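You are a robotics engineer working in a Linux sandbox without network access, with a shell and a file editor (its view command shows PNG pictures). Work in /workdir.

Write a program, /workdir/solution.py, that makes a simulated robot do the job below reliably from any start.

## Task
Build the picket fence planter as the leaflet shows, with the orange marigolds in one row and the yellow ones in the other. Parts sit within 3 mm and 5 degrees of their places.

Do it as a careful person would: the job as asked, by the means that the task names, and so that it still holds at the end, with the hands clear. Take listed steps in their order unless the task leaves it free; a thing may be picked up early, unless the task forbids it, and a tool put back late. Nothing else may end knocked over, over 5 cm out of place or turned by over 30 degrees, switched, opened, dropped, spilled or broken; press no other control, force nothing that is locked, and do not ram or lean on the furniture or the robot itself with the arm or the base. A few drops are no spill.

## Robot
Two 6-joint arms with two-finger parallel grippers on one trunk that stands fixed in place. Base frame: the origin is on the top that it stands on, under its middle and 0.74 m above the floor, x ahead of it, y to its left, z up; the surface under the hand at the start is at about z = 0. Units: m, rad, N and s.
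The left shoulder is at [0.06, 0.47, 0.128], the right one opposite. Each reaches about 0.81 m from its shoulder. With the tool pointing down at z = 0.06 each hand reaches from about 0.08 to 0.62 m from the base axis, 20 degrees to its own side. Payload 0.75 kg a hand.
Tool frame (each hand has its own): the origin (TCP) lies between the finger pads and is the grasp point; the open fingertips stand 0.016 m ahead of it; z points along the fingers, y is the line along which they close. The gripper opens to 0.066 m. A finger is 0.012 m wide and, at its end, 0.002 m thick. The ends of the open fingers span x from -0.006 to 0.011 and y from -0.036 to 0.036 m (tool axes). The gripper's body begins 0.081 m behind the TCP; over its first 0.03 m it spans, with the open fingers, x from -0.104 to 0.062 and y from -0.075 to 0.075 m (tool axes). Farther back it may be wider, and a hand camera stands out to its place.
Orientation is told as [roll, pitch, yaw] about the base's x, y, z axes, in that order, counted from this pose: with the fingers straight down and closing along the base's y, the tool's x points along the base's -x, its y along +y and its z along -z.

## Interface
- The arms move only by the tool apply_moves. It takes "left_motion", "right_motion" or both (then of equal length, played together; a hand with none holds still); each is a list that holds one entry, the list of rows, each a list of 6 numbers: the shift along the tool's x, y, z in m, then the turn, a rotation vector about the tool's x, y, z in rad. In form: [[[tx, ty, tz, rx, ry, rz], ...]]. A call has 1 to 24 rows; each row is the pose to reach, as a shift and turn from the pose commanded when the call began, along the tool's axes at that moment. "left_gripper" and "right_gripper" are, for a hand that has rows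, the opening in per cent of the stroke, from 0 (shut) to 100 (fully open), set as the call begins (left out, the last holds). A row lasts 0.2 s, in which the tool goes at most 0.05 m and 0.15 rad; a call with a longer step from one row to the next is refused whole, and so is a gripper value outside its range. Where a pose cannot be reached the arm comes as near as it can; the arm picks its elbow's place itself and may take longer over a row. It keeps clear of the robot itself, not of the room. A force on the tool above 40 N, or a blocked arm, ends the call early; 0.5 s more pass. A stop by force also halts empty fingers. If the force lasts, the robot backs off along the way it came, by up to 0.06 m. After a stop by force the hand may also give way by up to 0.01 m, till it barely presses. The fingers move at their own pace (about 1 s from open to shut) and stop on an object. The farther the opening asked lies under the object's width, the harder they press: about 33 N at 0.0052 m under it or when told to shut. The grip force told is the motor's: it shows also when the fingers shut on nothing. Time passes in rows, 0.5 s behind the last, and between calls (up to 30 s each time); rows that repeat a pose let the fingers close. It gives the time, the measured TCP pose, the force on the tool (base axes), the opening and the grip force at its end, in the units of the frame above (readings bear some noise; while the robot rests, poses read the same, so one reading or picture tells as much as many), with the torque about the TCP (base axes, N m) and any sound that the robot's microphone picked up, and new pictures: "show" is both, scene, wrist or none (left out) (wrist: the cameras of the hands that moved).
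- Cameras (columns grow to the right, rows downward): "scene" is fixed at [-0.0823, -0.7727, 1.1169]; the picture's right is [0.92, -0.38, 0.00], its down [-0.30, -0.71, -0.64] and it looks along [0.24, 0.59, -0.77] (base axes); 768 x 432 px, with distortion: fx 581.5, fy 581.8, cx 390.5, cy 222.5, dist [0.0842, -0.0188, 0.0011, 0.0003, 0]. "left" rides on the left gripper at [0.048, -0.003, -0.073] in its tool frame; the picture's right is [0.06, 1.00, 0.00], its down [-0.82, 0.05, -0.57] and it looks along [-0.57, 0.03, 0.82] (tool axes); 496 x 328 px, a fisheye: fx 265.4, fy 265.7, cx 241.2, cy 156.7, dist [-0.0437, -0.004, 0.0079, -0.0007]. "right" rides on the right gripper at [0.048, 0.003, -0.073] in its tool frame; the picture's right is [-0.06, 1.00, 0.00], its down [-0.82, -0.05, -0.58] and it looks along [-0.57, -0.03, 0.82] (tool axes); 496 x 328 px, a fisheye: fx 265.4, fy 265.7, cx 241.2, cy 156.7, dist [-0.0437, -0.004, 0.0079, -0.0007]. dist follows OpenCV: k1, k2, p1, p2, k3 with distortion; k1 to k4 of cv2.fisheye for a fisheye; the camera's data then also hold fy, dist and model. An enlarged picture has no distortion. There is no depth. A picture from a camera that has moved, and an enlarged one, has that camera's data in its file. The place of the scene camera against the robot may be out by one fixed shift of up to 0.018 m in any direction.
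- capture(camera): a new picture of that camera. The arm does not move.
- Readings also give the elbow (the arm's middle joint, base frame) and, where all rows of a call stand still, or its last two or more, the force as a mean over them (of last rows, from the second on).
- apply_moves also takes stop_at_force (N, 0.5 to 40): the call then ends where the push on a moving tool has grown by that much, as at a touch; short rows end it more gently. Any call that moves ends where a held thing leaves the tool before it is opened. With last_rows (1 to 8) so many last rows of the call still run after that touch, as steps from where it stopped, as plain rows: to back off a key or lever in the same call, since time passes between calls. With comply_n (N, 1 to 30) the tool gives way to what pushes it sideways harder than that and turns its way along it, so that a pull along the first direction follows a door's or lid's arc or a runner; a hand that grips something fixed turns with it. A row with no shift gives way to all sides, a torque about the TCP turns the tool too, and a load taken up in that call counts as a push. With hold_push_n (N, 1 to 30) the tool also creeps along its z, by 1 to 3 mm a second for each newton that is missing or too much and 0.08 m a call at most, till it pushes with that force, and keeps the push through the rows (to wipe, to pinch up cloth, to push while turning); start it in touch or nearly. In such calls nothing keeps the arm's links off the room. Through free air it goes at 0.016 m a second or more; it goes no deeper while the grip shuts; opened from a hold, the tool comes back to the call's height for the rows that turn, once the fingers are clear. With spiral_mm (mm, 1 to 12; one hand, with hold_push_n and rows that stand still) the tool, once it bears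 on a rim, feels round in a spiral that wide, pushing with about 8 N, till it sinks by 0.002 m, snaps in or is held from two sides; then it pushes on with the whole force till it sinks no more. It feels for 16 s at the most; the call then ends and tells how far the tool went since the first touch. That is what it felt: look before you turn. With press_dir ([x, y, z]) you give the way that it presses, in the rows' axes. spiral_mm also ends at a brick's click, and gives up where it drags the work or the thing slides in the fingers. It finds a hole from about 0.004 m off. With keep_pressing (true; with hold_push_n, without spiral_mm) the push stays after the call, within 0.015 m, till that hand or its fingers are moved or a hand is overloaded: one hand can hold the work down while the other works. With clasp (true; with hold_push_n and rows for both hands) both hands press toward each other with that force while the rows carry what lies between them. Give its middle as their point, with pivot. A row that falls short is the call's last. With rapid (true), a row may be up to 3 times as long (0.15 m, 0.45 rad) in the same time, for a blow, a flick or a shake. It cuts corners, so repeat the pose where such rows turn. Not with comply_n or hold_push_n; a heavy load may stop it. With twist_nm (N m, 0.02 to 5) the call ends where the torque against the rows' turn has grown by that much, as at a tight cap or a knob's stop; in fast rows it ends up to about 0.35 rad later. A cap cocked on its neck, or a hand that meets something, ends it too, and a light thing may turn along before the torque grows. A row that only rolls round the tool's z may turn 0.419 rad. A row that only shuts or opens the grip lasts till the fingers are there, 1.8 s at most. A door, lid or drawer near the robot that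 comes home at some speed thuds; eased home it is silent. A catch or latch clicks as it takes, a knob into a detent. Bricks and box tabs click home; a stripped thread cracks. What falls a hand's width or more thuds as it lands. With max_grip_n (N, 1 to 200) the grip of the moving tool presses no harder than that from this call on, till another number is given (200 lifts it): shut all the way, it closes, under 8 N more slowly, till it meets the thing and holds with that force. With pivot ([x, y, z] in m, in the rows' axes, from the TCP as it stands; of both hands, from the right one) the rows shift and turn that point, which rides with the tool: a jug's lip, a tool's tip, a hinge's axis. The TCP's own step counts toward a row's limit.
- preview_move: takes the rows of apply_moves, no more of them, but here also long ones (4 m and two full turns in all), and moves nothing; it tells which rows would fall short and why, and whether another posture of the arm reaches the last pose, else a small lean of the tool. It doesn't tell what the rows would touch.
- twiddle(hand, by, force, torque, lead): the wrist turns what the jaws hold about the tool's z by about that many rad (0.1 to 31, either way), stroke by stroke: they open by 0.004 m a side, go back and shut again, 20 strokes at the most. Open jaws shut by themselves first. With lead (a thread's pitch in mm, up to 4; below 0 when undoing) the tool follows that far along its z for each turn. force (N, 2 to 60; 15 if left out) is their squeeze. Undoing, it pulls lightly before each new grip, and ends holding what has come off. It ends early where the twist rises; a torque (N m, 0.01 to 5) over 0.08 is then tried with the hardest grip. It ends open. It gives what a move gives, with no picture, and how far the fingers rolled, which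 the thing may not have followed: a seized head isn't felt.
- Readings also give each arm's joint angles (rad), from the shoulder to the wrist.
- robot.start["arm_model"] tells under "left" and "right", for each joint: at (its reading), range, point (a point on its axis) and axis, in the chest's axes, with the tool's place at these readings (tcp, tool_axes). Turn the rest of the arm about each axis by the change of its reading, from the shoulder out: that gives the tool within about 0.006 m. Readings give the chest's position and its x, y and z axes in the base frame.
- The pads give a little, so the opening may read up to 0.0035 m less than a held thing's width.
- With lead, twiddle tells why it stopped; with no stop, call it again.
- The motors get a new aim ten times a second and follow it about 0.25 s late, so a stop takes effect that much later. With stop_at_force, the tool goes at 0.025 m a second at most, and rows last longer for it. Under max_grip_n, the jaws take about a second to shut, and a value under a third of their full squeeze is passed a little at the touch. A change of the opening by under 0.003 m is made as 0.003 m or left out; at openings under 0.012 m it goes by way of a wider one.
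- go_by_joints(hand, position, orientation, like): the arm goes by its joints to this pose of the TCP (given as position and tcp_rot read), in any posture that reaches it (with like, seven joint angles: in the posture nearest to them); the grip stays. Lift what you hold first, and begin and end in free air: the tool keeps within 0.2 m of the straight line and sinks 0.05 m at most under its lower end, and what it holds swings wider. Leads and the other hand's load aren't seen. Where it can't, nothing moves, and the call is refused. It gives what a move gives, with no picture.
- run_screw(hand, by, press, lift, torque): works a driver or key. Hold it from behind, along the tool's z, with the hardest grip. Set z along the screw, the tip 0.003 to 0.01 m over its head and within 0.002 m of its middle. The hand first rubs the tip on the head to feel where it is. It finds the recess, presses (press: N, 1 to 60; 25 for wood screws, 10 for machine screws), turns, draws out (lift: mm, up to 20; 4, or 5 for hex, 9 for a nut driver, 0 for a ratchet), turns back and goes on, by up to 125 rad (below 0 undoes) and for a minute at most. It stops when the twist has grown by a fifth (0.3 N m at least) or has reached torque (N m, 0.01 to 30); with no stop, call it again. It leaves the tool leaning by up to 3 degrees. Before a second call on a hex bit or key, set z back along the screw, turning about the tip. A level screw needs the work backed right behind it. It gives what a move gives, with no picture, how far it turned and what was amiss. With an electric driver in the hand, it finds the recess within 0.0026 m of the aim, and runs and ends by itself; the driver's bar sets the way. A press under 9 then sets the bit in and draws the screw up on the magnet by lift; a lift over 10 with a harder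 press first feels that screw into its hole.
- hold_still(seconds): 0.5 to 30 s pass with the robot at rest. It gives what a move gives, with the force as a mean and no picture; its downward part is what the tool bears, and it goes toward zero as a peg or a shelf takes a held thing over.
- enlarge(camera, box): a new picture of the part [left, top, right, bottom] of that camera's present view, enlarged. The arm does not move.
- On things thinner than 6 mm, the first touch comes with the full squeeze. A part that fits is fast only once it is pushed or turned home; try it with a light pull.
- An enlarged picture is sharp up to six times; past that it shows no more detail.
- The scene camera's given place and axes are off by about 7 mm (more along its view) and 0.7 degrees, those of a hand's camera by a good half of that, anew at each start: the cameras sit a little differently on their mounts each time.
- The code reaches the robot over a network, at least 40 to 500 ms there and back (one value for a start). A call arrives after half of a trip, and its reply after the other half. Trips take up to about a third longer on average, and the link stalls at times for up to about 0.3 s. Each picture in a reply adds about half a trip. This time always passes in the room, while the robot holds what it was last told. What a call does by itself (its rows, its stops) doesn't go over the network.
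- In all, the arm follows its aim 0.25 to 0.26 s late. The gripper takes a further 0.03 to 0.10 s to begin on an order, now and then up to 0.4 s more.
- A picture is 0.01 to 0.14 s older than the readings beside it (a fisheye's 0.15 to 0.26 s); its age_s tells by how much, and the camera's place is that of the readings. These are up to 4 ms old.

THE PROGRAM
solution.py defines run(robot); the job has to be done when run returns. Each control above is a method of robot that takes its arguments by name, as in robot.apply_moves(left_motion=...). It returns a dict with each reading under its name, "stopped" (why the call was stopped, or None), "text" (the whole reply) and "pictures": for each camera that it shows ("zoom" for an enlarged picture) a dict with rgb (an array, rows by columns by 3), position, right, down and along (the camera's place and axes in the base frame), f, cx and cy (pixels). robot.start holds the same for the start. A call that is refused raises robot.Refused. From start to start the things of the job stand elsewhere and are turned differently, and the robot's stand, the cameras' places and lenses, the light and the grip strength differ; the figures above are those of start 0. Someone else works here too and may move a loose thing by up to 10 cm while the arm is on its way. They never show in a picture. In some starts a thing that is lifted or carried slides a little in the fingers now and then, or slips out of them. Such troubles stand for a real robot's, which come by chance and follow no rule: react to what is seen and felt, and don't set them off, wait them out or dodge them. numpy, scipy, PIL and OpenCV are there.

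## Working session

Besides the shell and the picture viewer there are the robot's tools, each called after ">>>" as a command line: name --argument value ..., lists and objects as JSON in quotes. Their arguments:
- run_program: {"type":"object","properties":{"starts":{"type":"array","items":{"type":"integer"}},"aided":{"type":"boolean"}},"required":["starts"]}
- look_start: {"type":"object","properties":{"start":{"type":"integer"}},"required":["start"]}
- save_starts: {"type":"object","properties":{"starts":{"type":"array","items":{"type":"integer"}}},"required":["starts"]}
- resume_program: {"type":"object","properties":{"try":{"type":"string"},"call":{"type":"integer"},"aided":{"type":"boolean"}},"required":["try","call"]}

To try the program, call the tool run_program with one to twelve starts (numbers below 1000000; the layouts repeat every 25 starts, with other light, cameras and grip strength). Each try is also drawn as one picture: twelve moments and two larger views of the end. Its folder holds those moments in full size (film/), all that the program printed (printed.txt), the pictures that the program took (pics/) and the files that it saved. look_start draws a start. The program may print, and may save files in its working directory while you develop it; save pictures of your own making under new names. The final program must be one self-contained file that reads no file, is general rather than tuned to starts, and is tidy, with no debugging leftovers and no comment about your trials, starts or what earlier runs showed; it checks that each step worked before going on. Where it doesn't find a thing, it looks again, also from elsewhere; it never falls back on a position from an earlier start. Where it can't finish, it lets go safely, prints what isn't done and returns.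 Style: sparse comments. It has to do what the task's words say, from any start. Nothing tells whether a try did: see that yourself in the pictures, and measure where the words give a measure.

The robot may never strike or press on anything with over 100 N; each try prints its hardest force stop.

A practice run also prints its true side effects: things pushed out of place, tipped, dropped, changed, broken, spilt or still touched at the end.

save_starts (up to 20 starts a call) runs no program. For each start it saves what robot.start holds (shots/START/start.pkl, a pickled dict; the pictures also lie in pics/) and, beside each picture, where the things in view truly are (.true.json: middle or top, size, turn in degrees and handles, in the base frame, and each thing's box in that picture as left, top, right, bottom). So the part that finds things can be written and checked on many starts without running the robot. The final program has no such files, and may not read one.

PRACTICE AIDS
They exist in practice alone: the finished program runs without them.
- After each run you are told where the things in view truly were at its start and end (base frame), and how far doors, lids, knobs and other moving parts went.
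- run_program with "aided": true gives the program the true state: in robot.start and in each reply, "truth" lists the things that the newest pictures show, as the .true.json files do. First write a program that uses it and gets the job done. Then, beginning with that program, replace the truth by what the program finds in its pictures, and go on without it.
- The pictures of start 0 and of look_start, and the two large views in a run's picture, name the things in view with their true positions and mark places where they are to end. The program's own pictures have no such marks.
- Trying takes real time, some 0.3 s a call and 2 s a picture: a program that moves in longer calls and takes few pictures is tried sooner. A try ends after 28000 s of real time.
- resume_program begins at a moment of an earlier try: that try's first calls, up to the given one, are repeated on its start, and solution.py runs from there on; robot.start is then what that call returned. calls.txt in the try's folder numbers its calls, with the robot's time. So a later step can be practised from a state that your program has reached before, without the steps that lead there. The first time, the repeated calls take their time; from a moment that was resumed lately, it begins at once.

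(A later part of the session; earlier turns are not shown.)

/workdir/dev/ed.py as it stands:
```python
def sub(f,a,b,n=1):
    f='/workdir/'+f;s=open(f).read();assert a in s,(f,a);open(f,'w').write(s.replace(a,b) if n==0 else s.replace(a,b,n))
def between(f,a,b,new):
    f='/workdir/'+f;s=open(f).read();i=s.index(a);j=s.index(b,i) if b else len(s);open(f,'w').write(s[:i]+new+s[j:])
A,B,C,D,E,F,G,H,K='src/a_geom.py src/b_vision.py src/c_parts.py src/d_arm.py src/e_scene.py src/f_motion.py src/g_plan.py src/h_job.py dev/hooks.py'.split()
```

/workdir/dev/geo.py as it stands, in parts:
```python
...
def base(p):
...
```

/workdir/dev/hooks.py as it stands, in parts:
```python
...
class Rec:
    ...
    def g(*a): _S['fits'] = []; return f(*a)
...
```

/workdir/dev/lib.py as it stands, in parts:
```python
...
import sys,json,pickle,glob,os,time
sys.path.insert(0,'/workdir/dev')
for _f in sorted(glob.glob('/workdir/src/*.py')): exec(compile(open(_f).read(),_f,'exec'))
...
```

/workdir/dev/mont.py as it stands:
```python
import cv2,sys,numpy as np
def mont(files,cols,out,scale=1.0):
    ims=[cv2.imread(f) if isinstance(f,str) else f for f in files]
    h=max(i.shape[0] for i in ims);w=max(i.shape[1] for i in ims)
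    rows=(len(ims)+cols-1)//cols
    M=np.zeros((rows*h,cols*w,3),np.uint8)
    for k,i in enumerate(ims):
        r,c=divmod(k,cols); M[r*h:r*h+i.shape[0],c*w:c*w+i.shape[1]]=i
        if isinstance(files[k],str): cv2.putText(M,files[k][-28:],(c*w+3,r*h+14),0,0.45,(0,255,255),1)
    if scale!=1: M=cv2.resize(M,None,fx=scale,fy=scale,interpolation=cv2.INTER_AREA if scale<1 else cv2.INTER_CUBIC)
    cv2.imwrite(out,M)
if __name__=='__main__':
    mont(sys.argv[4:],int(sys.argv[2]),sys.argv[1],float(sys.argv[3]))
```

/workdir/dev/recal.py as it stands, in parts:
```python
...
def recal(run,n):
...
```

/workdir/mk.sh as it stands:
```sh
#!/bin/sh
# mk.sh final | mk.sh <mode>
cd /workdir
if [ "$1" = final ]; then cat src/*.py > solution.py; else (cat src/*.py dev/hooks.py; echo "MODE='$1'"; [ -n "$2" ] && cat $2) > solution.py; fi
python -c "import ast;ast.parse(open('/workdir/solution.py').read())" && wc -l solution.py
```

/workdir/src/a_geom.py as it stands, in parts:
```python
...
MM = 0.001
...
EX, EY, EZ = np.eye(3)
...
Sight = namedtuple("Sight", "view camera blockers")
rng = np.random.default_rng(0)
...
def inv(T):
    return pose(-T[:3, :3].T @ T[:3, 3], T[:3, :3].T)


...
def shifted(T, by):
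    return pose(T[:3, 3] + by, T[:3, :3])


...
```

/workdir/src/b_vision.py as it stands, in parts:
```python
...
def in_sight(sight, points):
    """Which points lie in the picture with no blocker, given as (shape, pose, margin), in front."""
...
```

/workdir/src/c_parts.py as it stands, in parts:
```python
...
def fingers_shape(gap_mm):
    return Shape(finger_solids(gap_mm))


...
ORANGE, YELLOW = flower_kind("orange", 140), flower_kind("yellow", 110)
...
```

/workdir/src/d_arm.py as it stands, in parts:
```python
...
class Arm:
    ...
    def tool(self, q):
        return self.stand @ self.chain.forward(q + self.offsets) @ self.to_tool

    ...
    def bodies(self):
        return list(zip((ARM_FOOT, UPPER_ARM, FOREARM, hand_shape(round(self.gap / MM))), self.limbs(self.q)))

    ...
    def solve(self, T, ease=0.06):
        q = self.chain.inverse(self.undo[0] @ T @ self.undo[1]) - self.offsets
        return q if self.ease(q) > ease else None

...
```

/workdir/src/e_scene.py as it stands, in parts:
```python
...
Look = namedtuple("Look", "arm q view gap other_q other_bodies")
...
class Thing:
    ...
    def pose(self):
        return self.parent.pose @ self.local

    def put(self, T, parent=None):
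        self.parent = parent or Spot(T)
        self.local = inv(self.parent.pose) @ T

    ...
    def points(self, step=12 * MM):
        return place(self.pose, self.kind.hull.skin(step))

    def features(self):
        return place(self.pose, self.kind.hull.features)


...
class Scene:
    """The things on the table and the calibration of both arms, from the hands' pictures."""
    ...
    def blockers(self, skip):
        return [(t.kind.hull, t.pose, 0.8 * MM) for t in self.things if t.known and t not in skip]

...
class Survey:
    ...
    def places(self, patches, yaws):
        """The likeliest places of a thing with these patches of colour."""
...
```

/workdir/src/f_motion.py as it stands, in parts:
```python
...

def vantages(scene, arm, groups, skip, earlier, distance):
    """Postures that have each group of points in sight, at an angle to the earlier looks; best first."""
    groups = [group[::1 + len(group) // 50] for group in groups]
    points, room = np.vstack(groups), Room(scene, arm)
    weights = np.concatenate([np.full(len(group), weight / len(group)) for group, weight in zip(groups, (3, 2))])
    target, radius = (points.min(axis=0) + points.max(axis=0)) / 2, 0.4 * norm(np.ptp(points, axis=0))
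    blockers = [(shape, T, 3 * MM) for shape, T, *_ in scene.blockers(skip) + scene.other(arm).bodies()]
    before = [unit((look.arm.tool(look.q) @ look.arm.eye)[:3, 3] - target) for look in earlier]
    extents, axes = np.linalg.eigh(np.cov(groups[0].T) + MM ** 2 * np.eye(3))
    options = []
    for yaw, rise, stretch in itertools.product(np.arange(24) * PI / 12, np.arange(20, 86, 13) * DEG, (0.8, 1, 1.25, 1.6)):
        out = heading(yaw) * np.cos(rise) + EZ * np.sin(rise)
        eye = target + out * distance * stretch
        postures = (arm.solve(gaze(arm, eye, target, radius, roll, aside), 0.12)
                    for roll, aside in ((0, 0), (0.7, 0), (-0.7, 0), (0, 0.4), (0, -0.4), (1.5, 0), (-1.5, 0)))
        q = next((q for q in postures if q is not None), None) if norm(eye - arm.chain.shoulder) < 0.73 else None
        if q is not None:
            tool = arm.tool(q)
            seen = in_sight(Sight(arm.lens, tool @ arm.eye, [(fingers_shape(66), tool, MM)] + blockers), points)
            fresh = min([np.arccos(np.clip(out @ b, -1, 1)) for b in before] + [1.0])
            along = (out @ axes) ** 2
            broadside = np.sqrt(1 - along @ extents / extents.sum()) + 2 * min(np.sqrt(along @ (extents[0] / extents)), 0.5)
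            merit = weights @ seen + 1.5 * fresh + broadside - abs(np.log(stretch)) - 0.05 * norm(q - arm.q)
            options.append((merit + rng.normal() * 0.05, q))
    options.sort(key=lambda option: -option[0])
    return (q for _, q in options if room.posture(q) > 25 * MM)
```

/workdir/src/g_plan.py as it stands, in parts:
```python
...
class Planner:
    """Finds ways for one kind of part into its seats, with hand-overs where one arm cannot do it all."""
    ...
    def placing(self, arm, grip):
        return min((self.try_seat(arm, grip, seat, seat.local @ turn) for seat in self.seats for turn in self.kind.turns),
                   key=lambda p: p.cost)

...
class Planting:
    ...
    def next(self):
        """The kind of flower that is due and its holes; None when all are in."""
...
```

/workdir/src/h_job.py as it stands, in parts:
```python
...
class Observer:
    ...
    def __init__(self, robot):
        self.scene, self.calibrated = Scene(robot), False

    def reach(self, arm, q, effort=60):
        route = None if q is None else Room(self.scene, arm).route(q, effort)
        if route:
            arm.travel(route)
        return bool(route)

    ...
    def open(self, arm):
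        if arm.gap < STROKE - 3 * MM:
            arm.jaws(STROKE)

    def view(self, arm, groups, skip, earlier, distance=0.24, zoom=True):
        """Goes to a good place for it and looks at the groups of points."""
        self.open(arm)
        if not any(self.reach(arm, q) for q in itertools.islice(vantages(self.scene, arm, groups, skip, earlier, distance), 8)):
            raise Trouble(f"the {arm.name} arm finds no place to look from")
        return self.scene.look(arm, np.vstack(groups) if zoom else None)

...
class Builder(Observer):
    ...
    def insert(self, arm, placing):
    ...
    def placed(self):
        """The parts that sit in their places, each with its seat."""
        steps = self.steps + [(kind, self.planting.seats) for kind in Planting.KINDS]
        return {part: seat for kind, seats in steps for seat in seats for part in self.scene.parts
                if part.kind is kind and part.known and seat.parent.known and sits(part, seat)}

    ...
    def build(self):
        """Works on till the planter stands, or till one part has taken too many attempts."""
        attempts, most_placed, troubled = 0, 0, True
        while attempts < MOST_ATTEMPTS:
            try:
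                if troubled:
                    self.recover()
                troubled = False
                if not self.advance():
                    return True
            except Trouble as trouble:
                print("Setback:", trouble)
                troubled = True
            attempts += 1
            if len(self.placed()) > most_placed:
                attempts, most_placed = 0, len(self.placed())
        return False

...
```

View /workdir/pics/pv.png

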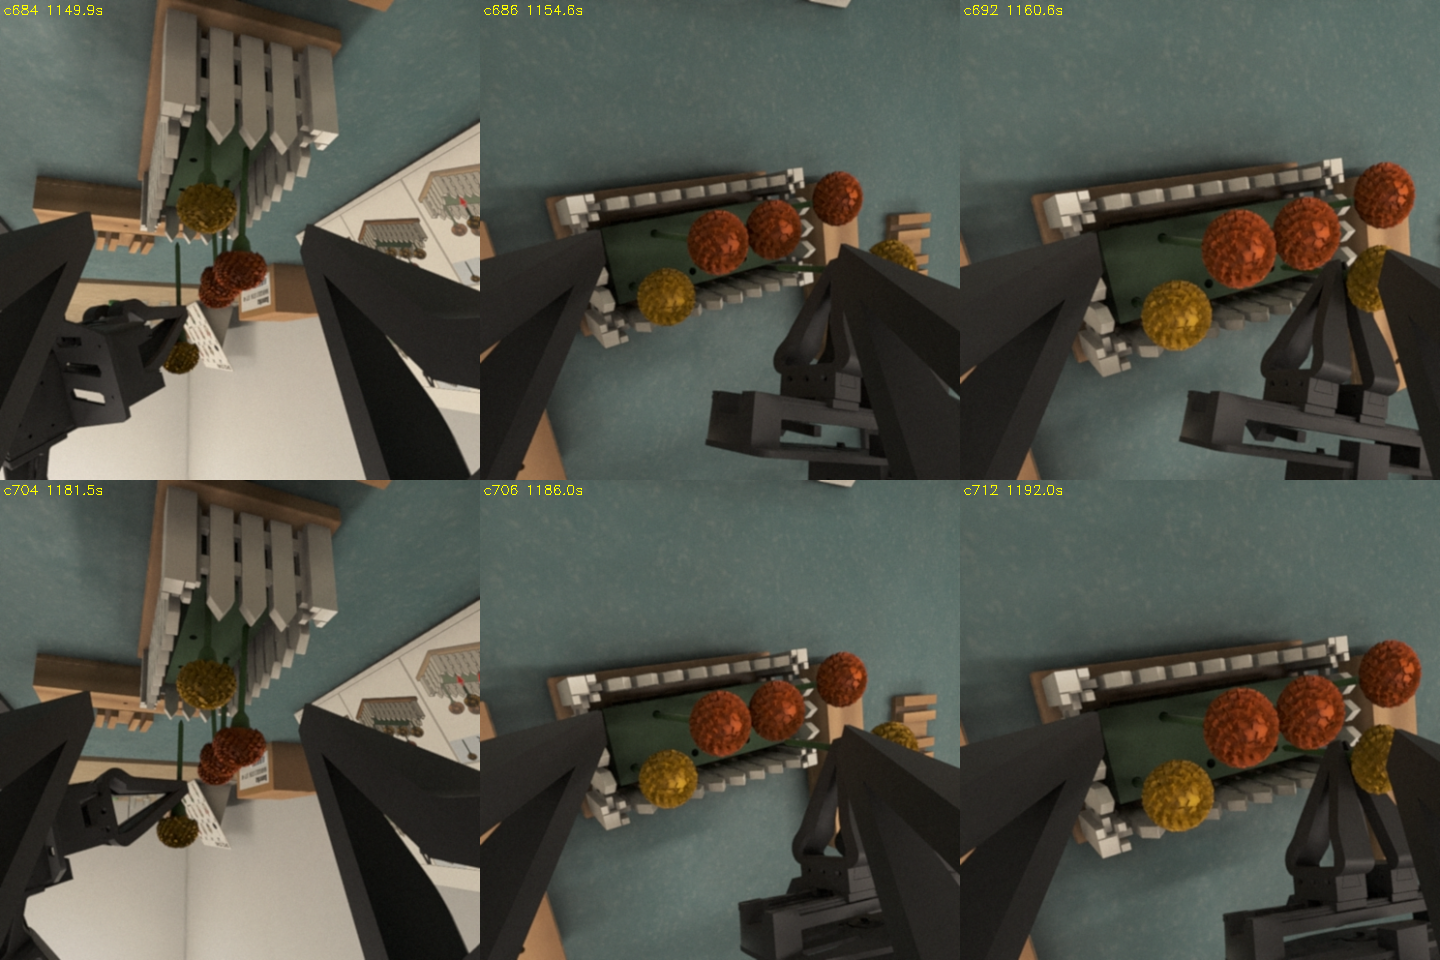

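```bash
cd /workdir/dev && grep -n "vantages(" ../src/*.py && python - <<'EOF'
from ed import *
sub(F,'''def vantages(scene, arm, groups, skip, earlier, distance):
    """Postures that have each group of points in sight, at an angle to the earlier looks; best first."""''',
'''def vantages(scene, arm, groups, skip, earlier, distance, variety):
    """Postures that have each group of points in sight, at an angle to the earlier looks; roughly best first."""''')
sub(F,"merit + rng.normal() * 0.05","merit + rng.normal() * variety")
sub(H,"        self.scene, self.calibrated = Scene(robot), False","        self.scene, self.calibrated, self.setbacks = Scene(robot), False, 0")
sub(H,'''        """Goes to a good place for it and looks at the groups of points."""
        self.open(arm)
        if not any(self.reach(arm, q) for q in itertools.islice(vantages(self.scene, arm, groups, skip, earlier, distance), 8)):''',
'''        """Goes to a good place for it and looks at the groups of points; after setbacks, to other places."""
        self.open(arm)
        postures = vantages(self.scene, arm, groups, skip, earlier, distance, 0.05 + 0.15 * min(self.setbacks, 2))
        if not any(self.reach(arm, q) for q in itertools.islice(postures, 8)):''')
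sub(H,'''                print("Setback:", trouble)
                troubled = True
''','''                print("Setback:", trouble)
                troubled = True
                self.setbacks += 1
''')
sub(H,"                attempts, most_placed = 0, len(self.placed())","                attempts, self.setbacks, most_placed = 0, 0, len(self.placed())")
EOF
cd .. && ./mk.sh final && cat > /tmp/t2.py <<'EOF'
import sys;sys.path.insert(0,'/workdir/dev')
from recal import *
import lib
b,F,d=recal('049',212);sc=b.scene;L,R=sc.arms
for t,s in zip([sc.block,*sc.panels],[s for k,ss in b.steps for s in ss]): t.put(sc.base.pose@s.local,sc.base)
S=sorted(b.planting.seats,key=lambda s:(-round((sc.block.pose@s.local)[0,3]-sc.block.pose[0,3],2),-(sc.block.pose@s.local)[1,3]))
for t,s in zip(sc.flowers[:4],S): t.put(sc.block.pose@s.local,sc.block)
f=sc.flowers[4];pl=Planner(sc,YELLOW,[S[4]],skip=[f]);g=min((g for g in YELLOW.grips if g.width<.01),key=lambda g:g.cost+pl.placing(R,g).cost);p=pl.placing(R,g)
R.q=R.solve(shifted(sc.block.pose@p.local,p.seat.hover*EZ)@g.pose);R.gap=.004;f.put(R.pose@inv(g.pose),R);R.load=f
groups=[f.features(),sc.base.points(20*MM)]
for var in (.05,.2,.35):
    print(var)
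    for k in range(6):
        E=[];o=[]
        for _ in range(2):
            q=next(vantages(sc,L,groups,[f,sc.base],E,.26,var));E.append(Look(L,q,*[None]*4));T=L.tool(q);e=(T@L.eye)[:3,3]-sc.base.pose[:3,3]
            seen=in_sight(Sight(L.lens,T@L.eye,[(fingers_shape(66),T,MM)]+sc.blockers([f,sc.base])+[(*x,MM) for x in R.bodies()]),f.features()).mean()
            o.append('%s seen %.2f'%((e*100).round(),seen))
        print('  ',o)
EOF
python /tmp/t2.py
```

```text
../src/f_motion.py:104:def vantages(scene, arm, groups, skip, earlier, distance):
../src/h_job.py:43:        if not any(self.reach(arm, q) for q in itertools.islice(vantages(self.scene, arm, groups, skip, earlier, distance), 8)):
2081 solution.py
0.05
   ['[ 6. 21. 24.] seen 0.82', '[-15.  26.  21.] seen 0.77']
   ['[ 6. 21. 24.] seen 0.82', '[-15.  26.  21.] seen 0.77']
   ['[ 6. 21. 24.] seen 0.82', '[-15.  26.  21.] seen 0.77']
   ['[ 6. 21. 24.] seen 0.82', '[-15.  26.  21.] seen 0.77']
   ['[ 6. 21. 24.] seen 0.82', '[-15.  26.  21.] seen 0.77']
   ['[ 6. 21. 24.] seen 0.82', '[-15.  26.  21.] seen 0.77']
0.2
   ['[ 6. 21. 24.] seen 0.82', '[-15.  26.  21.] seen 0.77']
   ['[ 6. 21. 24.] seen 0.82', '[-15.  26.  21.] seen 0.77']
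   ['[ 7. 26. 28.] seen 0.82', '[-14.  24.  28.] seen 0.77']
   ['[ 6. 21. 24.] seen 0.82', '[-15.  26.  21.] seen 0.77']
   ['[ 6. 21. 24.] seen 0.82', '[-15.  26.  21.] seen 0.77']
   ['[ 7. 26. 28.] seen 0.82', '[-15.  26.  21.] seen 0.77']
0.35
   ['[ 7. 26. 28.] seen 0.82', '[-20.  34.  24.] seen 0.77']
   ['[-20.  34.  24.] seen 0.77', '[ 6. 21. 24.] seen 0.82']
   ['[ 7. 26. 28.] seen 0.82', '[-6. 22. 33.] seen 0.79']
   ['[-7. 26. 28.] seen 0.82', '[15. 26. 21.] seen 0.64']
   ['[ 6. 21. 24.] seen 0.82', '[-15.  26.  21.] seen 0.77']
   ['[-0. 22. 24.] seen 0.82', '[-15.  26.  21.] seen 0.77']
```

```bash
cd /workdir/dev && python - <<'EOF'
from ed import *
sub(H,"0.05 + 0.15 * min(self.setbacks, 2)","0.05 + 0.25 * min(self.setbacks, 2)")
EOF
cd .. && ./mk.sh final && sed -i 's/for var in (.05,.2,.35)/for var in (.3,.55)/' /tmp/t2.py && python /tmp/t2.py; diff solution.py old/solution_049.py; rm -rf old/src14; cp -r src old/src14
```

```text
2081 solution.py
0.3
   ['[ 6. 21. 24.] seen 0.82', '[-15.  26.  21.] seen 0.77']
   ['[ 6. 24. 19.] seen 0.85', '[ 6. 21. 24.] seen 0.82']
   ['[ 6. 21. 24.] seen 0.82', '[-7. 26. 28.] seen 0.82']
   ['[ 6. 21. 24.] seen 0.82', '[ 6. 21. 24.] seen 0.82']
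   ['[ 6. 21. 24.] seen 0.82', '[-28.  28.  24.] seen 0.62']
   ['[-15.  26.  21.] seen 0.77', '[ 6. 22. 33.] seen 0.85']
0.55
   ['[ 6. 21. 24.] seen 0.82', '[-15.  26.  21.] seen 0.77']
   ['[12. 21. 19.] seen 0.62', '[-15.  26.  21.] seen 0.77']
   ['[ 5. 17. 29.] seen 0.77', '[ 6. 24. 19.] seen 0.85']
   ['[ 8. 29. 21.] seen 0.77', '[-7. 26. 28.] seen 0.82']
   ['[-0. 35. 33.] seen 0.82', '[-15.  26.  21.] seen 0.77']
   ['[-8. 29. 21.] seen 0.64', '[-15.  26.  21.] seen 0.77']
1270,1271c1270,1271
< def vantages(scene, arm, groups, skip, earlier, distance, variety):
<     """Postures that have each group of points in sight, at an angle to the earlier looks; roughly best first."""
---
> def vantages(scene, arm, groups, skip, earlier, distance):
>     """Postures that have each group of points in sight, at an angle to the earlier looks; best first."""
1293c1293
<             options.append((merit + rng.normal() * variety, q))
---
>             options.append((merit + rng.normal() * 0.05, q))
1533c1533
<         self.scene, self.calibrated, self.setbacks = Scene(robot), False, 0
---
>         self.scene, self.calibrated = Scene(robot), False
1558c1558
<         """Goes to a good place for it and looks at the groups of points; after setbacks, to other places."""
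---
>         """Goes to a good place for it and looks at the groups of points."""
1560,1561c1560
<         postures = vantages(self.scene, arm, groups, skip, earlier, distance, 0.05 + 0.25 * min(self.setbacks, 2))
<         if not any(self.reach(arm, q) for q in itertools.islice(postures, 8)):
---
>         if not any(self.reach(arm, q) for q in itertools.islice(vantages(self.scene, arm, groups, skip, earlier, distance), 8)):
2061d2059
<                 self.setbacks += 1
2064c2062
<                 attempts, self.setbacks, most_placed = 0, 0, len(self.placed())
---
>                 attempts, most_placed = 0, len(self.placed())
```

>>> run_program --starts '[213,214,215,216,217,218,219,220,221,222,223,224]'

```text
start 213: the program ran to its end; ended at 1359 s after 848 calls; force stops 0; side effects: none; picture: runs/051_start213/film.png
truly, at the start (base frame, m): planter base middle [0.313, -0.066, 0.035], turned -90.0 degrees; stem block middle [0.191, -0.032, 0.018], turned -101.0 degrees; long fence panel middle [0.28, 0.258, 0.043], turned -90.0 degrees; long fence panel middle [0.336, 0.259, 0.043], turned -90.0 degrees; short fence panel middle [0.212, -0.307, 0.043], turned -107.0 degrees; short fence panel middle [0.265, -0.324, 0.043], turned -107.0 degrees; plastic marigold middle [0.435, 0.152, 0.011], turned -140.0 degrees; plastic marigold middle [0.172, 0.326, 0.011], turned 7.0 degrees; plastic marigold middle [0.033, 0.11, 0.011], turned 83.0 degrees; plastic marigold middle [0.171, -0.159, 0.01], turned -51.0 degrees; plastic marigold middle [0.098, -0.092, 0.011], turned 172.0 degrees; plastic marigold middle [0.407, -0.087, 0.018], turned 109.0 degrees; long panel holder middle [0.308, 0.258, 0.01], turned -90.0 degrees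; flower stand middle [0.245, -0.215, 0.02], turned 0.0 degrees; flower stand middle [0.245, 0.115, 0.02], turned 0.0 degrees; leaflet middle [0.599, -0.05, 0.133], turned -90.0 degrees
truly, at the end (base frame, m): planter base middle [0.314, -0.064, 0.035], turned -90.0 degrees; stem block middle [0.314, -0.065, 0.03], turned 91.0 degrees; long fence panel middle [0.356, -0.065, 0.047], turned 90.0 degrees; long fence panel middle [0.273, -0.065, 0.047], turned -90.0 degrees; short fence panel middle [0.315, -0.151, 0.047], turned -180.0 degrees; short fence panel middle [0.314, 0.022, 0.047], turned 1.0 degrees; plastic marigold middle [0.294, -0.005, 0.067], turned -43.0 degrees; plastic marigold middle [0.331, -0.08, 0.082], turned 75.0 degrees; plastic marigold middle [0.298, -0.101, 0.067], turned 31.0 degrees; plastic marigold middle [0.33, -0.03, 0.082], turned 56.0 degrees; plastic marigold middle [0.294, -0.055, 0.067], turned 93.0 degrees; plastic marigold middle [0.332, -0.13, 0.082], turned 94.0 degrees; short panel holder middle [0.24, -0.316, 0.01], turned -107.0 degrees; long panel holder middle [0.309, 0.258, 0.01], turned -89.0 degrees; flower stand middle [0.245, -0.215, 0.02], turned 0.0 degrees; stock carton middle [0.62, -0.57, 0.055], turned -93.0 degrees

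start 214: the program ran to its end; ended at 2102 s after 985 calls; force stops 0; side effects: none; picture: runs/051_start214/film.png
truly, at the start (base frame, m): planter base middle [0.404, -0.039, 0.035], turned -153.0 degrees; stem block middle [0.203, -0.006, 0.018], turned -90.0 degrees; long fence panel middle [0.387, 0.292, 0.043], turned -103.0 degrees; long fence panel middle [0.442, 0.28, 0.043], turned -103.0 degrees; short fence panel middle [0.352, -0.304, 0.043], turned -85.0 degrees; short fence panel middle [0.407, -0.299, 0.043], turned -85.0 degrees; plastic marigold middle [0.097, -0.151, 0.011], turned -80.0 degrees; plastic marigold middle [0.27, 0.188, 0.01], turned 131.0 degrees; plastic marigold middle [0.408, 0.151, 0.011], turned 38.0 degrees; plastic marigold middle [0.221, -0.337, 0.01], turned -44.0 degrees; plastic marigold middle [0.128, -0.278, 0.012], turned -102.0 degrees; plastic marigold middle [0.376, -0.18, 0.011], turned -103.0 degrees; flower stand middle [0.311, 0.111, 0.02], turned 0.0 degrees; flower stand middle [0.295, -0.215, 0.02], turned 0.0 degrees; short panel holder middle [0.379, -0.301, 0.01], turned -85.0 degrees; long panel holder middle [0.415, 0.286, 0.01], turned -103.0 degrees
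truly, at the end (base frame, m): planter base middle [0.406, -0.039, 0.035], turned -154.0 degrees; stem block middle [0.407, -0.039, 0.03], turned 26.0 degrees; long fence panel middle [0.388, -0.002, 0.047], turned 26.0 degrees; long fence panel middle [0.424, -0.077, 0.047], turned -154.0 degrees; short fence panel middle [0.484, -0.002, 0.047], turned 116.0 degrees; short fence panel middle [0.328, -0.077, 0.047], turned 116.0 degrees; plastic marigold middle [0.413, -0.019, 0.067], turned 35.0 degrees; plastic marigold middle [0.361, -0.081, 0.082], turned 19.0 degrees; plastic marigold middle [0.367, -0.04, 0.067], turned -17.0 degrees; plastic marigold middle [0.4, -0.061, 0.082], turned -172.0 degrees; plastic marigold middle [0.458, 0.003, 0.067], turned 76.0 degrees; plastic marigold middle [0.445, -0.038, 0.082], turned -151.0 degrees; short panel holder middle [0.382, -0.301, 0.01], turned -86.0 degrees; long panel holder middle [0.417, 0.285, 0.01], turned -102.0 degrees; flower stand middle [0.295, -0.215, 0.02], turned 0.0 degrees; stock carton middle [0.67, -0.57, 0.055], turned -93.0 degrees

start 215: the program ran to its end; ended at 1979 s after 1247 calls; force stops 0; side effects: none; picture: runs/051_start215/film.png
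truly, at the start (base frame, m): planter base middle [0.423, -0.162, 0.035], turned -3.0 degrees; stem block middle [0.228, -0.149, 0.018], turned 85.0 degrees; long fence panel middle [0.428, 0.23, 0.043], turned -98.0 degrees; long fence panel middle [0.484, 0.222, 0.043], turned -98.0 degrees; short fence panel middle [0.356, -0.379, 0.043], turned -102.0 degrees; short fence panel middle [0.411, -0.39, 0.043], turned -102.0 degrees; plastic marigold middle [0.339, 0.189, 0.012], turned -179.0 degrees; plastic marigold middle [0.459, -0.014, 0.011], turned 169.0 degrees; plastic marigold middle [0.376, 0.002, 0.011], turned -39.0 degrees; plastic marigold middle [0.053, -0.184, 0.01], turned 0.0 degrees; plastic marigold middle [0.238, -0.357, 0.011], turned -102.0 degrees; plastic marigold middle [0.243, -0.45, 0.01], turned -158.0 degrees; flower stand middle [0.295, 0.065, 0.02], turned 0.0 degrees; long panel holder middle [0.456, 0.226, 0.01], turned -98.0 degrees; flower stand middle [0.295, -0.265, 0.02], turned 0.0 degrees; leaflet middle [0.647, -0.058, 0.133], turned -88.0 degrees
truly, at the end (base frame, m): planter base middle [0.427, -0.157, 0.035], turned -3.0 degrees; stem block middle [0.427, -0.157, 0.03], turned -4.0 degrees; long fence panel middle [0.424, -0.199, 0.047], turned 177.0 degrees; long fence panel middle [0.43, -0.115, 0.047], turned 177.0 degrees; short fence panel middle [0.341, -0.151, 0.047], turned -93.0 degrees; short fence panel middle [0.514, -0.163, 0.047], turned 87.0 degrees; plastic marigold middle [0.442, -0.142, 0.067], turned 19.0 degrees; plastic marigold middle [0.46, -0.177, 0.082], turned -167.0 degrees; plastic marigold middle [0.389, -0.135, 0.067], turned 84.0 degrees; plastic marigold middle [0.41, -0.173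, 0.082], turned -167.0 degrees; plastic marigold middle [0.493, -0.146, 0.067], turned -166.0 degrees; plastic marigold middle [0.361, -0.171, 0.082], turned 103.0 degrees; short panel holder middle [0.386, -0.386, 0.01], turned -101.0 degrees; flower stand middle [0.295, -0.265, 0.02], turned 0.0 degrees; long panel holder middle [0.455, 0.226, 0.01], turned -99.0 degrees
Setback: the base or the stem block is not found
Setback: the short panel does not go in
Setback: the yellow marigold is not seen in the hand
Setback: the yellow marigold is not seen in the hand

start 216: the program ran to its end; ended at 1530 s after 963 calls; force stops 0; side effects: none; picture: runs/051_start216/film.png
truly, at the start (base frame, m): planter base middle [0.384, -0.107, 0.035], turned 97.0 degrees; stem block middle [0.243, -0.123, 0.018], turned -95.0 degrees; long fence panel middle [0.335, 0.193, 0.043], turned -94.0 degrees; long fence panel middle [0.39, 0.189, 0.043], turned -94.0 degrees; short fence panel middle [0.251, -0.376, 0.043], turned -59.0 degrees; short fence panel middle [0.3, -0.348, 0.043], turned -59.0 degrees; plastic marigold middle [0.101, 0.158, 0.011], turned 104.0 degrees; plastic marigold middle [0.5, 0.116, 0.01], turned -21.0 degrees; plastic marigold middle [0.504, 0.17, 0.011], turned -110.0 degrees; plastic marigold middle [0.446, -0.344, 0.01], turned -4.0 degrees; plastic marigold middle [0.108, -0.082, 0.011], turned -48.0 degrees; plastic marigold middle [0.327, -0.53, 0.01], turned -147.0 degrees; flower stand middle [0.295, 0.065, 0.02], turned 0.0 degrees; flower stand middle [0.295, -0.265, 0.02], turned 0.0 degrees; long panel holder middle [0.362, 0.191, 0.01], turned -94.0 degrees; short panel holder middle [0.276, -0.362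, 0.01], turned -59.0 degrees
truly, at the end (base frame, m): planter base middle [0.383, -0.107, 0.035], turned 97.0 degrees; stem block middle [0.383, -0.106, 0.03], turned 97.0 degrees; long fence panel middle [0.342, -0.112, 0.047], turned -83.0 degrees; long fence panel middle [0.425, -0.102, 0.047], turned -83.0 degrees; short fence panel middle [0.373, -0.02, 0.047], turned 7.0 degrees; short fence panel middle [0.394, -0.192, 0.047], turned -173.0 degrees; plastic marigold middle [0.359, -0.048, 0.067], turned 8.0 degrees; plastic marigold middle [0.396, -0.069, 0.082], turned -83.0 degrees; plastic marigold middle [0.366, -0.094, 0.067], turned -24.0 degrees; plastic marigold middle [0.409, -0.168, 0.082], turned 171.0 degrees; plastic marigold middle [0.372, -0.147, 0.067], turned 115.0 degrees; plastic marigold middle [0.402, -0.119, 0.082], turned 106.0 degrees; short panel holder middle [0.28, -0.36, 0.01], turned -60.0 degrees; flower stand middle [0.295, -0.265, 0.02], turned 0.0 degrees; long panel holder middle [0.365, 0.191, 0.01], turned -94.0 degrees
Setback: the yellow marigold is not where it was

start 217: the program ran to its end; ended at 1957 s after 956 calls; force stops 0; side effects: none; picture: runs/051_start217/film.png
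truly, at the start (base frame, m): planter base middle [0.44, -0.046, 0.035], turned -134.0 degrees; stem block middle [0.273, -0.036, 0.018], turned 84.0 degrees; long fence panel middle [0.434, 0.26, 0.043], turned -60.0 degrees; long fence panel middle [0.483, 0.288, 0.043], turned -60.0 degrees; short fence panel middle [0.372, -0.33, 0.043], turned -90.0 degrees; short fence panel middle [0.428, -0.33, 0.043], turned -90.0 degrees; plastic marigold middle [0.161, -0.073, 0.011], turned -169.0 degrees; plastic marigold middle [0.317, 0.191, 0.011], turned -119.0 degrees; plastic marigold middle [0.329, 0.314, 0.011], turned -86.0 degrees; plastic marigold middle [0.268, -0.31, 0.01], turned -161.0 degrees; plastic marigold middle [0.58, -0.313, 0.011], turned -111.0 degrees; plastic marigold middle [0.177, -0.297, 0.01], turned -141.0 degrees; flower stand middle [0.345, 0.115, 0.02], turned 0.0 degrees; flower stand middle [0.345, -0.215, 0.02], turned 0.0 degrees; short panel holder middle [0.4, -0.33, 0.01], turned -90.0 degrees; long panel holder middle [0.459, 0.274, 0.01], turned -60.0 degrees
truly, at the end (base frame, m): planter base middle [0.444, -0.043, 0.035], turned -134.0 degrees; stem block middle [0.444, -0.045, 0.03], turned 46.0 degrees; long fence panel middle [0.474, -0.072, 0.047], turned -134.0 degrees; long fence panel middle [0.414, -0.014, 0.047], turned -134.0 degrees; short fence panel middle [0.504, 0.018, 0.047], turned 136.0 degrees; short fence panel middle [0.383, -0.105, 0.047], turned 136.0 degrees; plastic marigold middle [0.477, 0.012, 0.067], turned 72.0 degrees; plastic marigold middle [0.449, -0.064, 0.082], turned 69.0 degrees; plastic marigold middle [0.405, -0.062, 0.067], turned 81.0 degrees; plastic marigold middle [0.411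, -0.104, 0.082], turned 0.0 degrees; plastic marigold middle [0.442, -0.023, 0.067], turned 33.0 degrees; plastic marigold middle [0.484, -0.028, 0.082], turned -179.0 degrees; short panel holder middle [0.399, -0.33, 0.01], turned -90.0 degrees; flower stand middle [0.345, -0.215, 0.02], turned 0.0 degrees; long panel holder middle [0.459, 0.274, 0.01], turned -61.0 degrees; flower stand middle [0.345, 0.115, 0.02], turned 0.0 degrees

start 218: the program ran to its end; ended at 1839 s after 1081 calls; force stops 0; side effects: none; picture: runs/051_start218/film.png
truly, at the start (base frame, m): planter base middle [0.436, -0.074, 0.035], turned 174.0 degrees; stem block middle [0.234, -0.038, 0.018], turned -74.0 degrees; long fence panel middle [0.455, 0.261, 0.043], turned -80.0 degrees; long fence panel middle [0.51, 0.271, 0.043], turned -80.0 degrees; short fence panel middle [0.372, -0.33, 0.043], turned -90.0 degrees; short fence panel middle [0.428, -0.33, 0.043], turned -90.0 degrees; plastic marigold middle [0.458, 0.074, 0.011], turned -84.0 degrees; plastic marigold middle [0.179, 0.148, 0.011], turned 36.0 degrees; plastic marigold middle [0.334, 0.282, 0.011], turned -118.0 degrees; plastic marigold middle [0.194, -0.276, 0.01], turned -76.0 degrees; plastic marigold middle [0.462, -0.261, 0.011], turned -90.0 degrees; plastic marigold middle [0.466, -0.455, 0.011], turned -65.0 degrees; flower stand middle [0.345, 0.115, 0.02], turned 0.0 degrees; flower stand middle [0.345, -0.215, 0.02], turned 0.0 degrees; long panel holder middle [0.482, 0.266, 0.01], turned -80.0 degrees; short panel holder middle [0.4, -0.33, 0.01], turned -90.0 degrees
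truly, at the end (base frame, m): planter base middle [0.437, -0.073, 0.035], turned 173.0 degrees; stem block middle [0.437, -0.073, 0.03], turned -7.0 degrees; long fence panel middle [0.433, -0.114, 0.047], turned 173.0 degrees; long fence panel middle [0.441, -0.031, 0.047], turned -6.0 degrees; short fence panel middle [0.524, -0.082, 0.047], turned 83.0 degrees; short fence panel middle [0.351, -0.063, 0.047], turned 84.0 degrees; plastic marigold middle [0.404, -0.053, 0.067], turned 99.0 degrees; plastic marigold middle [0.42, -0.088, 0.082], turned -5.0 degrees; plastic marigold middle [0.499, -0.065, 0.067], turned -7.0 degrees; plastic marigold middle [0.475, -0.095, 0.082], turned 173.0 degrees; plastic marigold middle [0.454, -0.059, 0.067], turned -97.0 degrees; plastic marigold middle [0.376, -0.083, 0.082], turned 83.0 degrees; short panel holder middle [0.402, -0.33, 0.01], turned -90.0 degrees; flower stand middle [0.345, -0.215, 0.02], turned 0.0 degrees; long panel holder middle [0.482, 0.266, 0.01], turned -80.0 degrees; flower stand middle [0.345, 0.115, 0.02], turned 0.0 degrees
Setback: the fingers missed the yellow marigold

start 219: the program ran to its end; ended at 1807 s after 925 calls; force stops 0; side effects: none; picture: runs/051_start219/film.png
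truly, at the start (base frame, m): planter base middle [0.408, -0.088, 0.035], turned 144.0 degrees; stem block middle [0.149, -0.165, 0.018], turned -136.0 degrees; long fence panel middle [0.322, 0.228, 0.043], turned -89.0 degrees; long fence panel middle [0.378, 0.229, 0.043], turned -89.0 degrees; short fence panel middle [0.242, -0.405, 0.043], turned -82.0 degrees; short fence panel middle [0.298, -0.398, 0.043], turned -82.0 degrees; plastic marigold middle [0.536, 0.211, 0.012], turned 86.0 degrees; plastic marigold middle [0.177, -0.034, 0.01], turned 80.0 degrees; plastic marigold middle [0.239, 0.159, 0.011], turned 163.0 degrees; plastic marigold middle [0.468, -0.264, 0.01], turned 10.0 degrees; plastic marigold middle [0.445, -0.449, 0.011], turned -34.0 degrees; plastic marigold middle [0.394, -0.288, 0.01], turned 0.0 degrees; flower stand middle [0.295, 0.065, 0.02], turned 0.0 degrees; long panel holder middle [0.35, 0.229, 0.01], turned -89.0 degrees; flower stand middle [0.279, -0.281, 0.02], turned 0.0 degrees; leaflet middle [0.651, -0.147, 0.133], turned -89.0 degrees
truly, at the end (base frame, m): planter base middle [0.41, -0.088, 0.035], turned 144.0 degrees; stem block middle [0.411, -0.088, 0.03], turned -36.0 degrees; long fence panel middle [0.385, -0.122, 0.047], turned -36.0 degrees; long fence panel middle [0.435, -0.054, 0.047], turned -36.0 degrees; short fence panel middle [0.481, -0.138, 0.047], turned 54.0 degrees; short fence panel middle [0.34, -0.037, 0.047], turned -126.0 degrees; plastic marigold middle [0.43, -0.122, 0.067], turned 55.0 degrees; plastic marigold middle [0.389, -0.05, 0.082], turned -36.0 degrees; plastic marigold middle [0.35, -0.068, 0.067], turned 80.0 degrees; plastic marigold middle [0.474, -0.112, 0.082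], turned -156.0 degrees; plastic marigold middle [0.393, -0.094, 0.067], turned 108.0 degrees; plastic marigold middle [0.429, -0.079, 0.082], turned -5.0 degrees; short panel holder middle [0.272, -0.401, 0.01], turned -83.0 degrees; flower stand middle [0.279, -0.281, 0.02], turned 0.0 degrees; long panel holder middle [0.354, 0.229, 0.01], turned -90.0 degrees
Setback: the long panel does not go in

start 220: the program ran to its end; ended at 1356 s after 847 calls; force stops 0; side effects: none; picture: runs/051_start220/film.png
truly, at the start (base frame, m): planter base middle [0.282, -0.049, 0.035], turned -94.0 degrees; stem block middle [0.175, -0.05, 0.018], turned -90.0 degrees; long fence panel middle [0.332, 0.277, 0.043], turned -77.0 degrees; long fence panel middle [0.386, 0.29, 0.043], turned -77.0 degrees; short fence panel middle [0.372, -0.325, 0.043], turned -69.0 degrees; short fence panel middle [0.424, -0.305, 0.043], turned -69.0 degrees; plastic marigold middle [0.229, 0.293, 0.011], turned -1.0 degrees; plastic marigold middle [0.176, 0.269, 0.01], turned 32.0 degrees; plastic marigold middle [0.055, 0.205, 0.012], turned 77.0 degrees; plastic marigold middle [0.097, -0.27, 0.01], turned 48.0 degrees; plastic marigold middle [0.036, -0.115, 0.011], turned 71.0 degrees; plastic marigold middle [0.399, -0.145, 0.01], turned -1.0 degrees; flower stand middle [0.198, 0.101, 0.02], turned -3.0 degrees; long panel holder middle [0.359, 0.284, 0.01], turned -77.0 degrees; flower stand middle [0.207, -0.239, 0.02], turned 5.0 degrees; leaflet middle [0.573, 0.042, 0.133], turned -95.0 degrees
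truly, at the end (base frame, m): planter base middle [0.283, -0.048, 0.035], turned -94.0 degrees; stem block middle [0.283, -0.048, 0.03], turned -94.0 degrees; long fence panel middle [0.325, -0.052, 0.047], turned -94.0 degrees; long fence panel middle [0.241, -0.046, 0.047], turned 86.0 degrees; short fence panel middle [0.29, 0.038, 0.047], turned -4.0 degrees; short fence panel middle [0.277, -0.136, 0.047], turned 176.0 degrees; plastic marigold middle [0.268, 0.014, 0.067], turned -42.0 degrees; plastic marigold middle [0.303, -0.015, 0.082], turned -52.0 degrees; plastic marigold middle [0.265, -0.083, 0.067], turned 83.0 degrees; plastic marigold middle [0.3, -0.065, 0.082], turned 118.0 degrees; plastic marigold middle [0.268, -0.033, 0.067], turned 117.0 degrees; plastic marigold middle [0.295, -0.114, 0.082], turned -126.0 degrees; short panel holder middle [0.404, -0.313, 0.01], turned -69.0 degrees; long panel holder middle [0.358, 0.283, 0.01], turned -77.0 degrees; flower stand middle [0.207, -0.239, 0.02], turned 5.0 degrees; stock carton middle [0.62, -0.57, 0.055], turned -93.0 degrees

start 221: the program ran to its end; ended at 1557 s after 925 calls; force stops 0; side effects: none; picture: runs/051_start221/film.png
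truly, at the start (base frame, m): planter base middle [0.406, -0.017, 0.035], turned 178.0 degrees; stem block middle [0.228, -0.029, 0.018], turned -82.0 degrees; long fence panel middle [0.295, 0.325, 0.043], turned -79.0 degrees; long fence panel middle [0.35, 0.336, 0.043], turned -79.0 degrees; short fence panel middle [0.373, -0.307, 0.043], turned -90.0 degrees; short fence panel middle [0.429, -0.307, 0.043], turned -90.0 degrees; plastic marigold middle [0.483, 0.238, 0.011], turned -141.0 degrees; plastic marigold middle [0.267, 0.089, 0.01], turned 110.0 degrees; plastic marigold middle [0.42, 0.142, 0.011], turned -8.0 degrees; plastic marigold middle [0.131, -0.063, 0.011], turned -156.0 degrees; plastic marigold middle [0.454, -0.151, 0.011], turned 43.0 degrees; plastic marigold middle [0.181, -0.278, 0.01], turned 13.0 degrees; long panel holder middle [0.323, 0.33, 0.01], turned -79.0 degrees; flower stand middle [0.271, 0.163, 0.02], turned 3.0 degrees; flower stand middle [0.295, -0.165, 0.02], turned 0.0 degrees; short panel holder middle [0.401, -0.307, 0.01], turned -90.0 degrees
truly, at the end (base frame, m): planter base middle [0.411, -0.016, 0.035], turned 178.0 degrees; stem block middle [0.411, -0.015, 0.03], turned -2.0 degrees; long fence panel middle [0.41, -0.058, 0.047], turned -2.0 degrees; long fence panel middle [0.413, 0.025, 0.047], turned -2.0 degrees; short fence panel middle [0.498, -0.019, 0.047], turned -92.0 degrees; short fence panel middle [0.324, -0.013, 0.047], turned -92.0 degrees; plastic marigold middle [0.446, -0.032, 0.067], turned 132.0 degrees; plastic marigold middle [0.477, 0.0, 0.082], turned -128.0 degrees; plastic marigold middle [0.399, -0.034, 0.067], turned 73.0 degrees; plastic marigold middle [0.426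, 0.003, 0.082], turned -5.0 degrees; plastic marigold middle [0.346, -0.029, 0.067], turned 88.0 degrees; plastic marigold middle [0.376, 0.003, 0.082], turned 63.0 degrees; long panel holder middle [0.324, 0.33, 0.01], turned -79.0 degrees; short panel holder middle [0.403, -0.307, 0.01], turned -91.0 degrees; flower stand middle [0.295, -0.165, 0.02], turned 0.0 degrees; flower stand middle [0.271, 0.163, 0.02], turned 3.0 degrees

start 222: the program ran to its end; ended at 1509 s after 894 calls; force stops 0; side effects: none; picture: runs/051_start222/film.png
truly, at the start (base frame, m): planter base middle [0.359, -0.012, 0.035], turned -100.0 degrees; stem block middle [0.231, 0.001, 0.018], turned -93.0 degrees; long fence panel middle [0.404, 0.318, 0.043], turned -65.0 degrees; long fence panel middle [0.454, 0.342, 0.043], turned -65.0 degrees; short fence panel middle [0.322, -0.28, 0.043], turned -90.0 degrees; short fence panel middle [0.378, -0.28, 0.043], turned -90.0 degrees; plastic marigold middle [0.453, 0.177, 0.012], turned 66.0 degrees; plastic marigold middle [0.268, 0.342, 0.01], turned -162.0 degrees; plastic marigold middle [0.103, 0.229, 0.011], turned -40.0 degrees; plastic marigold middle [0.216, -0.325, 0.011], turned -125.0 degrees; plastic marigold middle [0.11, -0.053, 0.011], turned 109.0 degrees; plastic marigold middle [0.482, -0.288, 0.011], turned -14.0 degrees; flower stand middle [0.295, -0.165, 0.02], turned 0.0 degrees; flower stand middle [0.295, 0.165, 0.02], turned 0.0 degrees; short panel holder middle [0.35, -0.28, 0.01], turned -90.0 degrees; long panel holder middle [0.429, 0.33, 0.01], turned -65.0 degrees
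truly, at the end (base frame, m): planter base middle [0.36, -0.013, 0.035], turned -100.0 degrees; stem block middle [0.36, -0.013, 0.03], turned 80.0 degrees; long fence panel middle [0.401, -0.02, 0.047], turned -100.0 degrees; long fence panel middle [0.319, -0.006, 0.047], turned -100.0 degrees; short fence panel middle [0.345, -0.098, 0.047], turned -10.0 degrees; short fence panel middle [0.375, 0.072, 0.047], turned 170.0 degrees; plastic marigold middle [0.334, -0.045, 0.067], turned 75.0 degrees; plastic marigold middle [0.382, 0.018, 0.082], turned 104.0 degrees; plastic marigold middle [0.354, 0.05, 0.067], turned 8.0 degrees; plastic marigold middle [0.373, -0.031, 0.082], turned 95.0 degrees; plastic marigold middle [0.343, 0.004, 0.067], turned 41.0 degrees; plastic marigold middle [0.366, -0.08, 0.082], turned -177.0 degrees; long panel holder middle [0.43, 0.33, 0.01], turned -66.0 degrees; short panel holder middle [0.352, -0.28, 0.01], turned -91.0 degrees; flower stand middle [0.295, 0.165, 0.02], turned 0.0 degrees; flower stand middle [0.295, -0.165, 0.02], turned 0.0 degrees

start 223: the program ran to its end; ended at 1812 s after 906 calls; force stops 0; side effects: none; picture: runs/051_start223/film.png
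truly, at the start (base frame, m): planter base middle [0.438, -0.046, 0.035], turned 179.0 degrees; stem block middle [0.215, -0.068, 0.018], turned -21.0 degrees; long fence panel middle [0.403, 0.334, 0.043], turned -51.0 degrees; long fence panel middle [0.446, 0.369, 0.043], turned -51.0 degrees; short fence panel middle [0.234, -0.269, 0.043], turned -97.0 degrees; short fence panel middle [0.29, -0.276, 0.043], turned -97.0 degrees; plastic marigold middle [0.279, 0.062, 0.011], turned -60.0 degrees; plastic marigold middle [0.184, 0.274, 0.011], turned -129.0 degrees; plastic marigold middle [0.251, 0.17, 0.051], turned 56.0 degrees; plastic marigold middle [0.442, -0.189, 0.01], turned -172.0 degrees; plastic marigold middle [0.435, -0.258, 0.011], turned -10.0 degrees; plastic marigold middle [0.435, -0.406, 0.011], turned -44.0 degrees; flower stand middle [0.306, 0.172, 0.02], turned -3.0 degrees; flower stand middle [0.295, -0.165, 0.02], turned 0.0 degrees; short panel holder middle [0.262, -0.272, 0.01], turned -97.0 degrees; long panel holder middle [0.425, 0.351, 0.01], turned -51.0 degrees
truly, at the end (base frame, m): planter base middle [0.441, -0.046, 0.035], turned 178.0 degrees; stem block middle [0.442, -0.047, 0.03], turned -2.0 degrees; long fence panel middle [0.44, -0.087, 0.047], turned 178.0 degrees; long fence panel middle [0.443, -0.004, 0.047], turned -2.0 degrees; short fence panel middle [0.354, -0.043, 0.047], turned -92.0 degrees; short fence panel middle [0.529, -0.049, 0.047], turned -92.0 degrees; plastic marigold middle [0.503, -0.033, 0.067], turned -30.0 degrees; plastic marigold middle [0.476, -0.065, 0.082], turned -2.0 degrees; plastic marigold middle [0.454, -0.031, 0.067], turned -77.0 degrees; plastic marigold middle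 [0.376, -0.063, 0.082], turned 16.0 degrees; plastic marigold middle [0.407, -0.027, 0.067], turned 87.0 degrees; plastic marigold middle [0.426, -0.063, 0.082], turned 164.0 degrees; long panel holder middle [0.424, 0.351, 0.01], turned -51.0 degrees; short panel holder middle [0.264, -0.273, 0.01], turned -97.0 degrees; flower stand middle [0.306, 0.172, 0.02], turned -3.0 degrees; flower stand middle [0.295, -0.165, 0.02], turned 0.0 degrees

start 224: the program ran to its end; ended at 1454 s after 899 calls; force stops 0; side effects: none; picture: runs/051_start224/film.png
truly, at the start (base frame, m): planter base middle [0.329, -0.146, 0.035], turned 134.0 degrees; stem block middle [0.164, -0.139, 0.018], turned -82.0 degrees; long fence panel middle [0.341, 0.184, 0.043], turned -58.0 degrees; long fence panel middle [0.389, 0.214, 0.043], turned -58.0 degrees; short fence panel middle [0.218, -0.419, 0.043], turned -102.0 degrees; short fence panel middle [0.272, -0.431, 0.043], turned -102.0 degrees; plastic marigold middle [0.198, 0.247, 0.011], turned -129.0 degrees; plastic marigold middle [0.381, 0.091, 0.018], turned -36.0 degrees; plastic marigold middle [0.132, 0.118, 0.012], turned 150.0 degrees; plastic marigold middle [0.054, -0.166, 0.011], turned -14.0 degrees; plastic marigold middle [0.481, -0.457, 0.011], turned -108.0 degrees; plastic marigold middle [0.052, -0.263, 0.011], turned 152.0 degrees; long panel holder middle [0.365, 0.199, 0.01], turned -58.0 degrees; flower stand middle [0.245, 0.015, 0.02], turned 0.0 degrees; leaflet middle [0.565, -0.152, 0.133], turned -87.0 degrees; flower stand middle [0.245, -0.315, 0.02], turned 0.0 degrees
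truly, at the end (base frame, m): planter base middle [0.331, -0.148, 0.035], turned 134.0 degrees; stem block middle [0.331, -0.149, 0.03], turned -46.0 degrees; long fence panel middle [0.3, -0.178, 0.047], turned -46.0 degrees; long fence panel middle [0.361, -0.119, 0.047], turned -46.0 degrees; short fence panel middle [0.391, -0.211, 0.047], turned -136.0 degrees; short fence panel middle [0.271, -0.085, 0.047], turned -136.0 degrees; plastic marigold middle [0.342, -0.189, 0.067], turned 94.0 degrees; plastic marigold middle [0.319, -0.113, 0.082], turned 97.0 degrees; plastic marigold middle [0.277, -0.117, 0.067], turned 44.0 degrees; plastic marigold middle [0.386, -0.18, 0.082], turned 146.0 degrees; plastic marigold middle [0.312, -0.152, 0.067], turned 162.0 degrees; plastic marigold middle [0.351, -0.143, 0.082], turned 169.0 degrees; short panel holder middle [0.25, -0.426, 0.01], turned -102.0 degrees; flower stand middle [0.245, -0.315, 0.02], turned 0.0 degrees; long panel holder middle [0.363, 0.198, 0.01], turned -58.0 degrees; stock carton middle [0.62, -0.67, 0.055], turned -93.0 degrees
```

>>> save_starts --starts '[213,214,215,216,217,218,219,220,221,222,223,224]'

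```text
shots/213: start.pkl, pics/000_scene.true.json, pics/000_right.true.json, pics/000_left.true.json
shots/214: start.pkl, pics/000_scene.true.json, pics/000_right.true.json, pics/000_left.true.json
shots/215: start.pkl, pics/000_scene.true.json, pics/000_right.true.json, pics/000_left.true.json
shots/216: start.pkl, pics/000_scene.true.json, pics/000_right.true.json, pics/000_left.true.json
shots/217: start.pkl, pics/000_scene.true.json, pics/000_right.true.json, pics/000_left.true.json
shots/218: start.pkl, pics/000_scene.true.json, pics/000_right.true.json, pics/000_left.true.json
shots/219: start.pkl, pics/000_scene.true.json, pics/000_right.true.json, pics/000_left.true.json
shots/220: start.pkl, pics/000_scene.true.json, pics/000_right.true.json, pics/000_left.true.json
shots/221: start.pkl, pics/000_scene.true.json, pics/000_right.true.json, pics/000_left.true.json
shots/222: start.pkl, pics/000_scene.true.json, pics/000_right.true.json, pics/000_left.true.json
shots/223: start.pkl, pics/000_scene.true.json, pics/000_right.true.json, pics/000_left.true.json
shots/224: start.pkl, pics/000_scene.true.json, pics/000_right.true.json, pics/000_left.true.json
```

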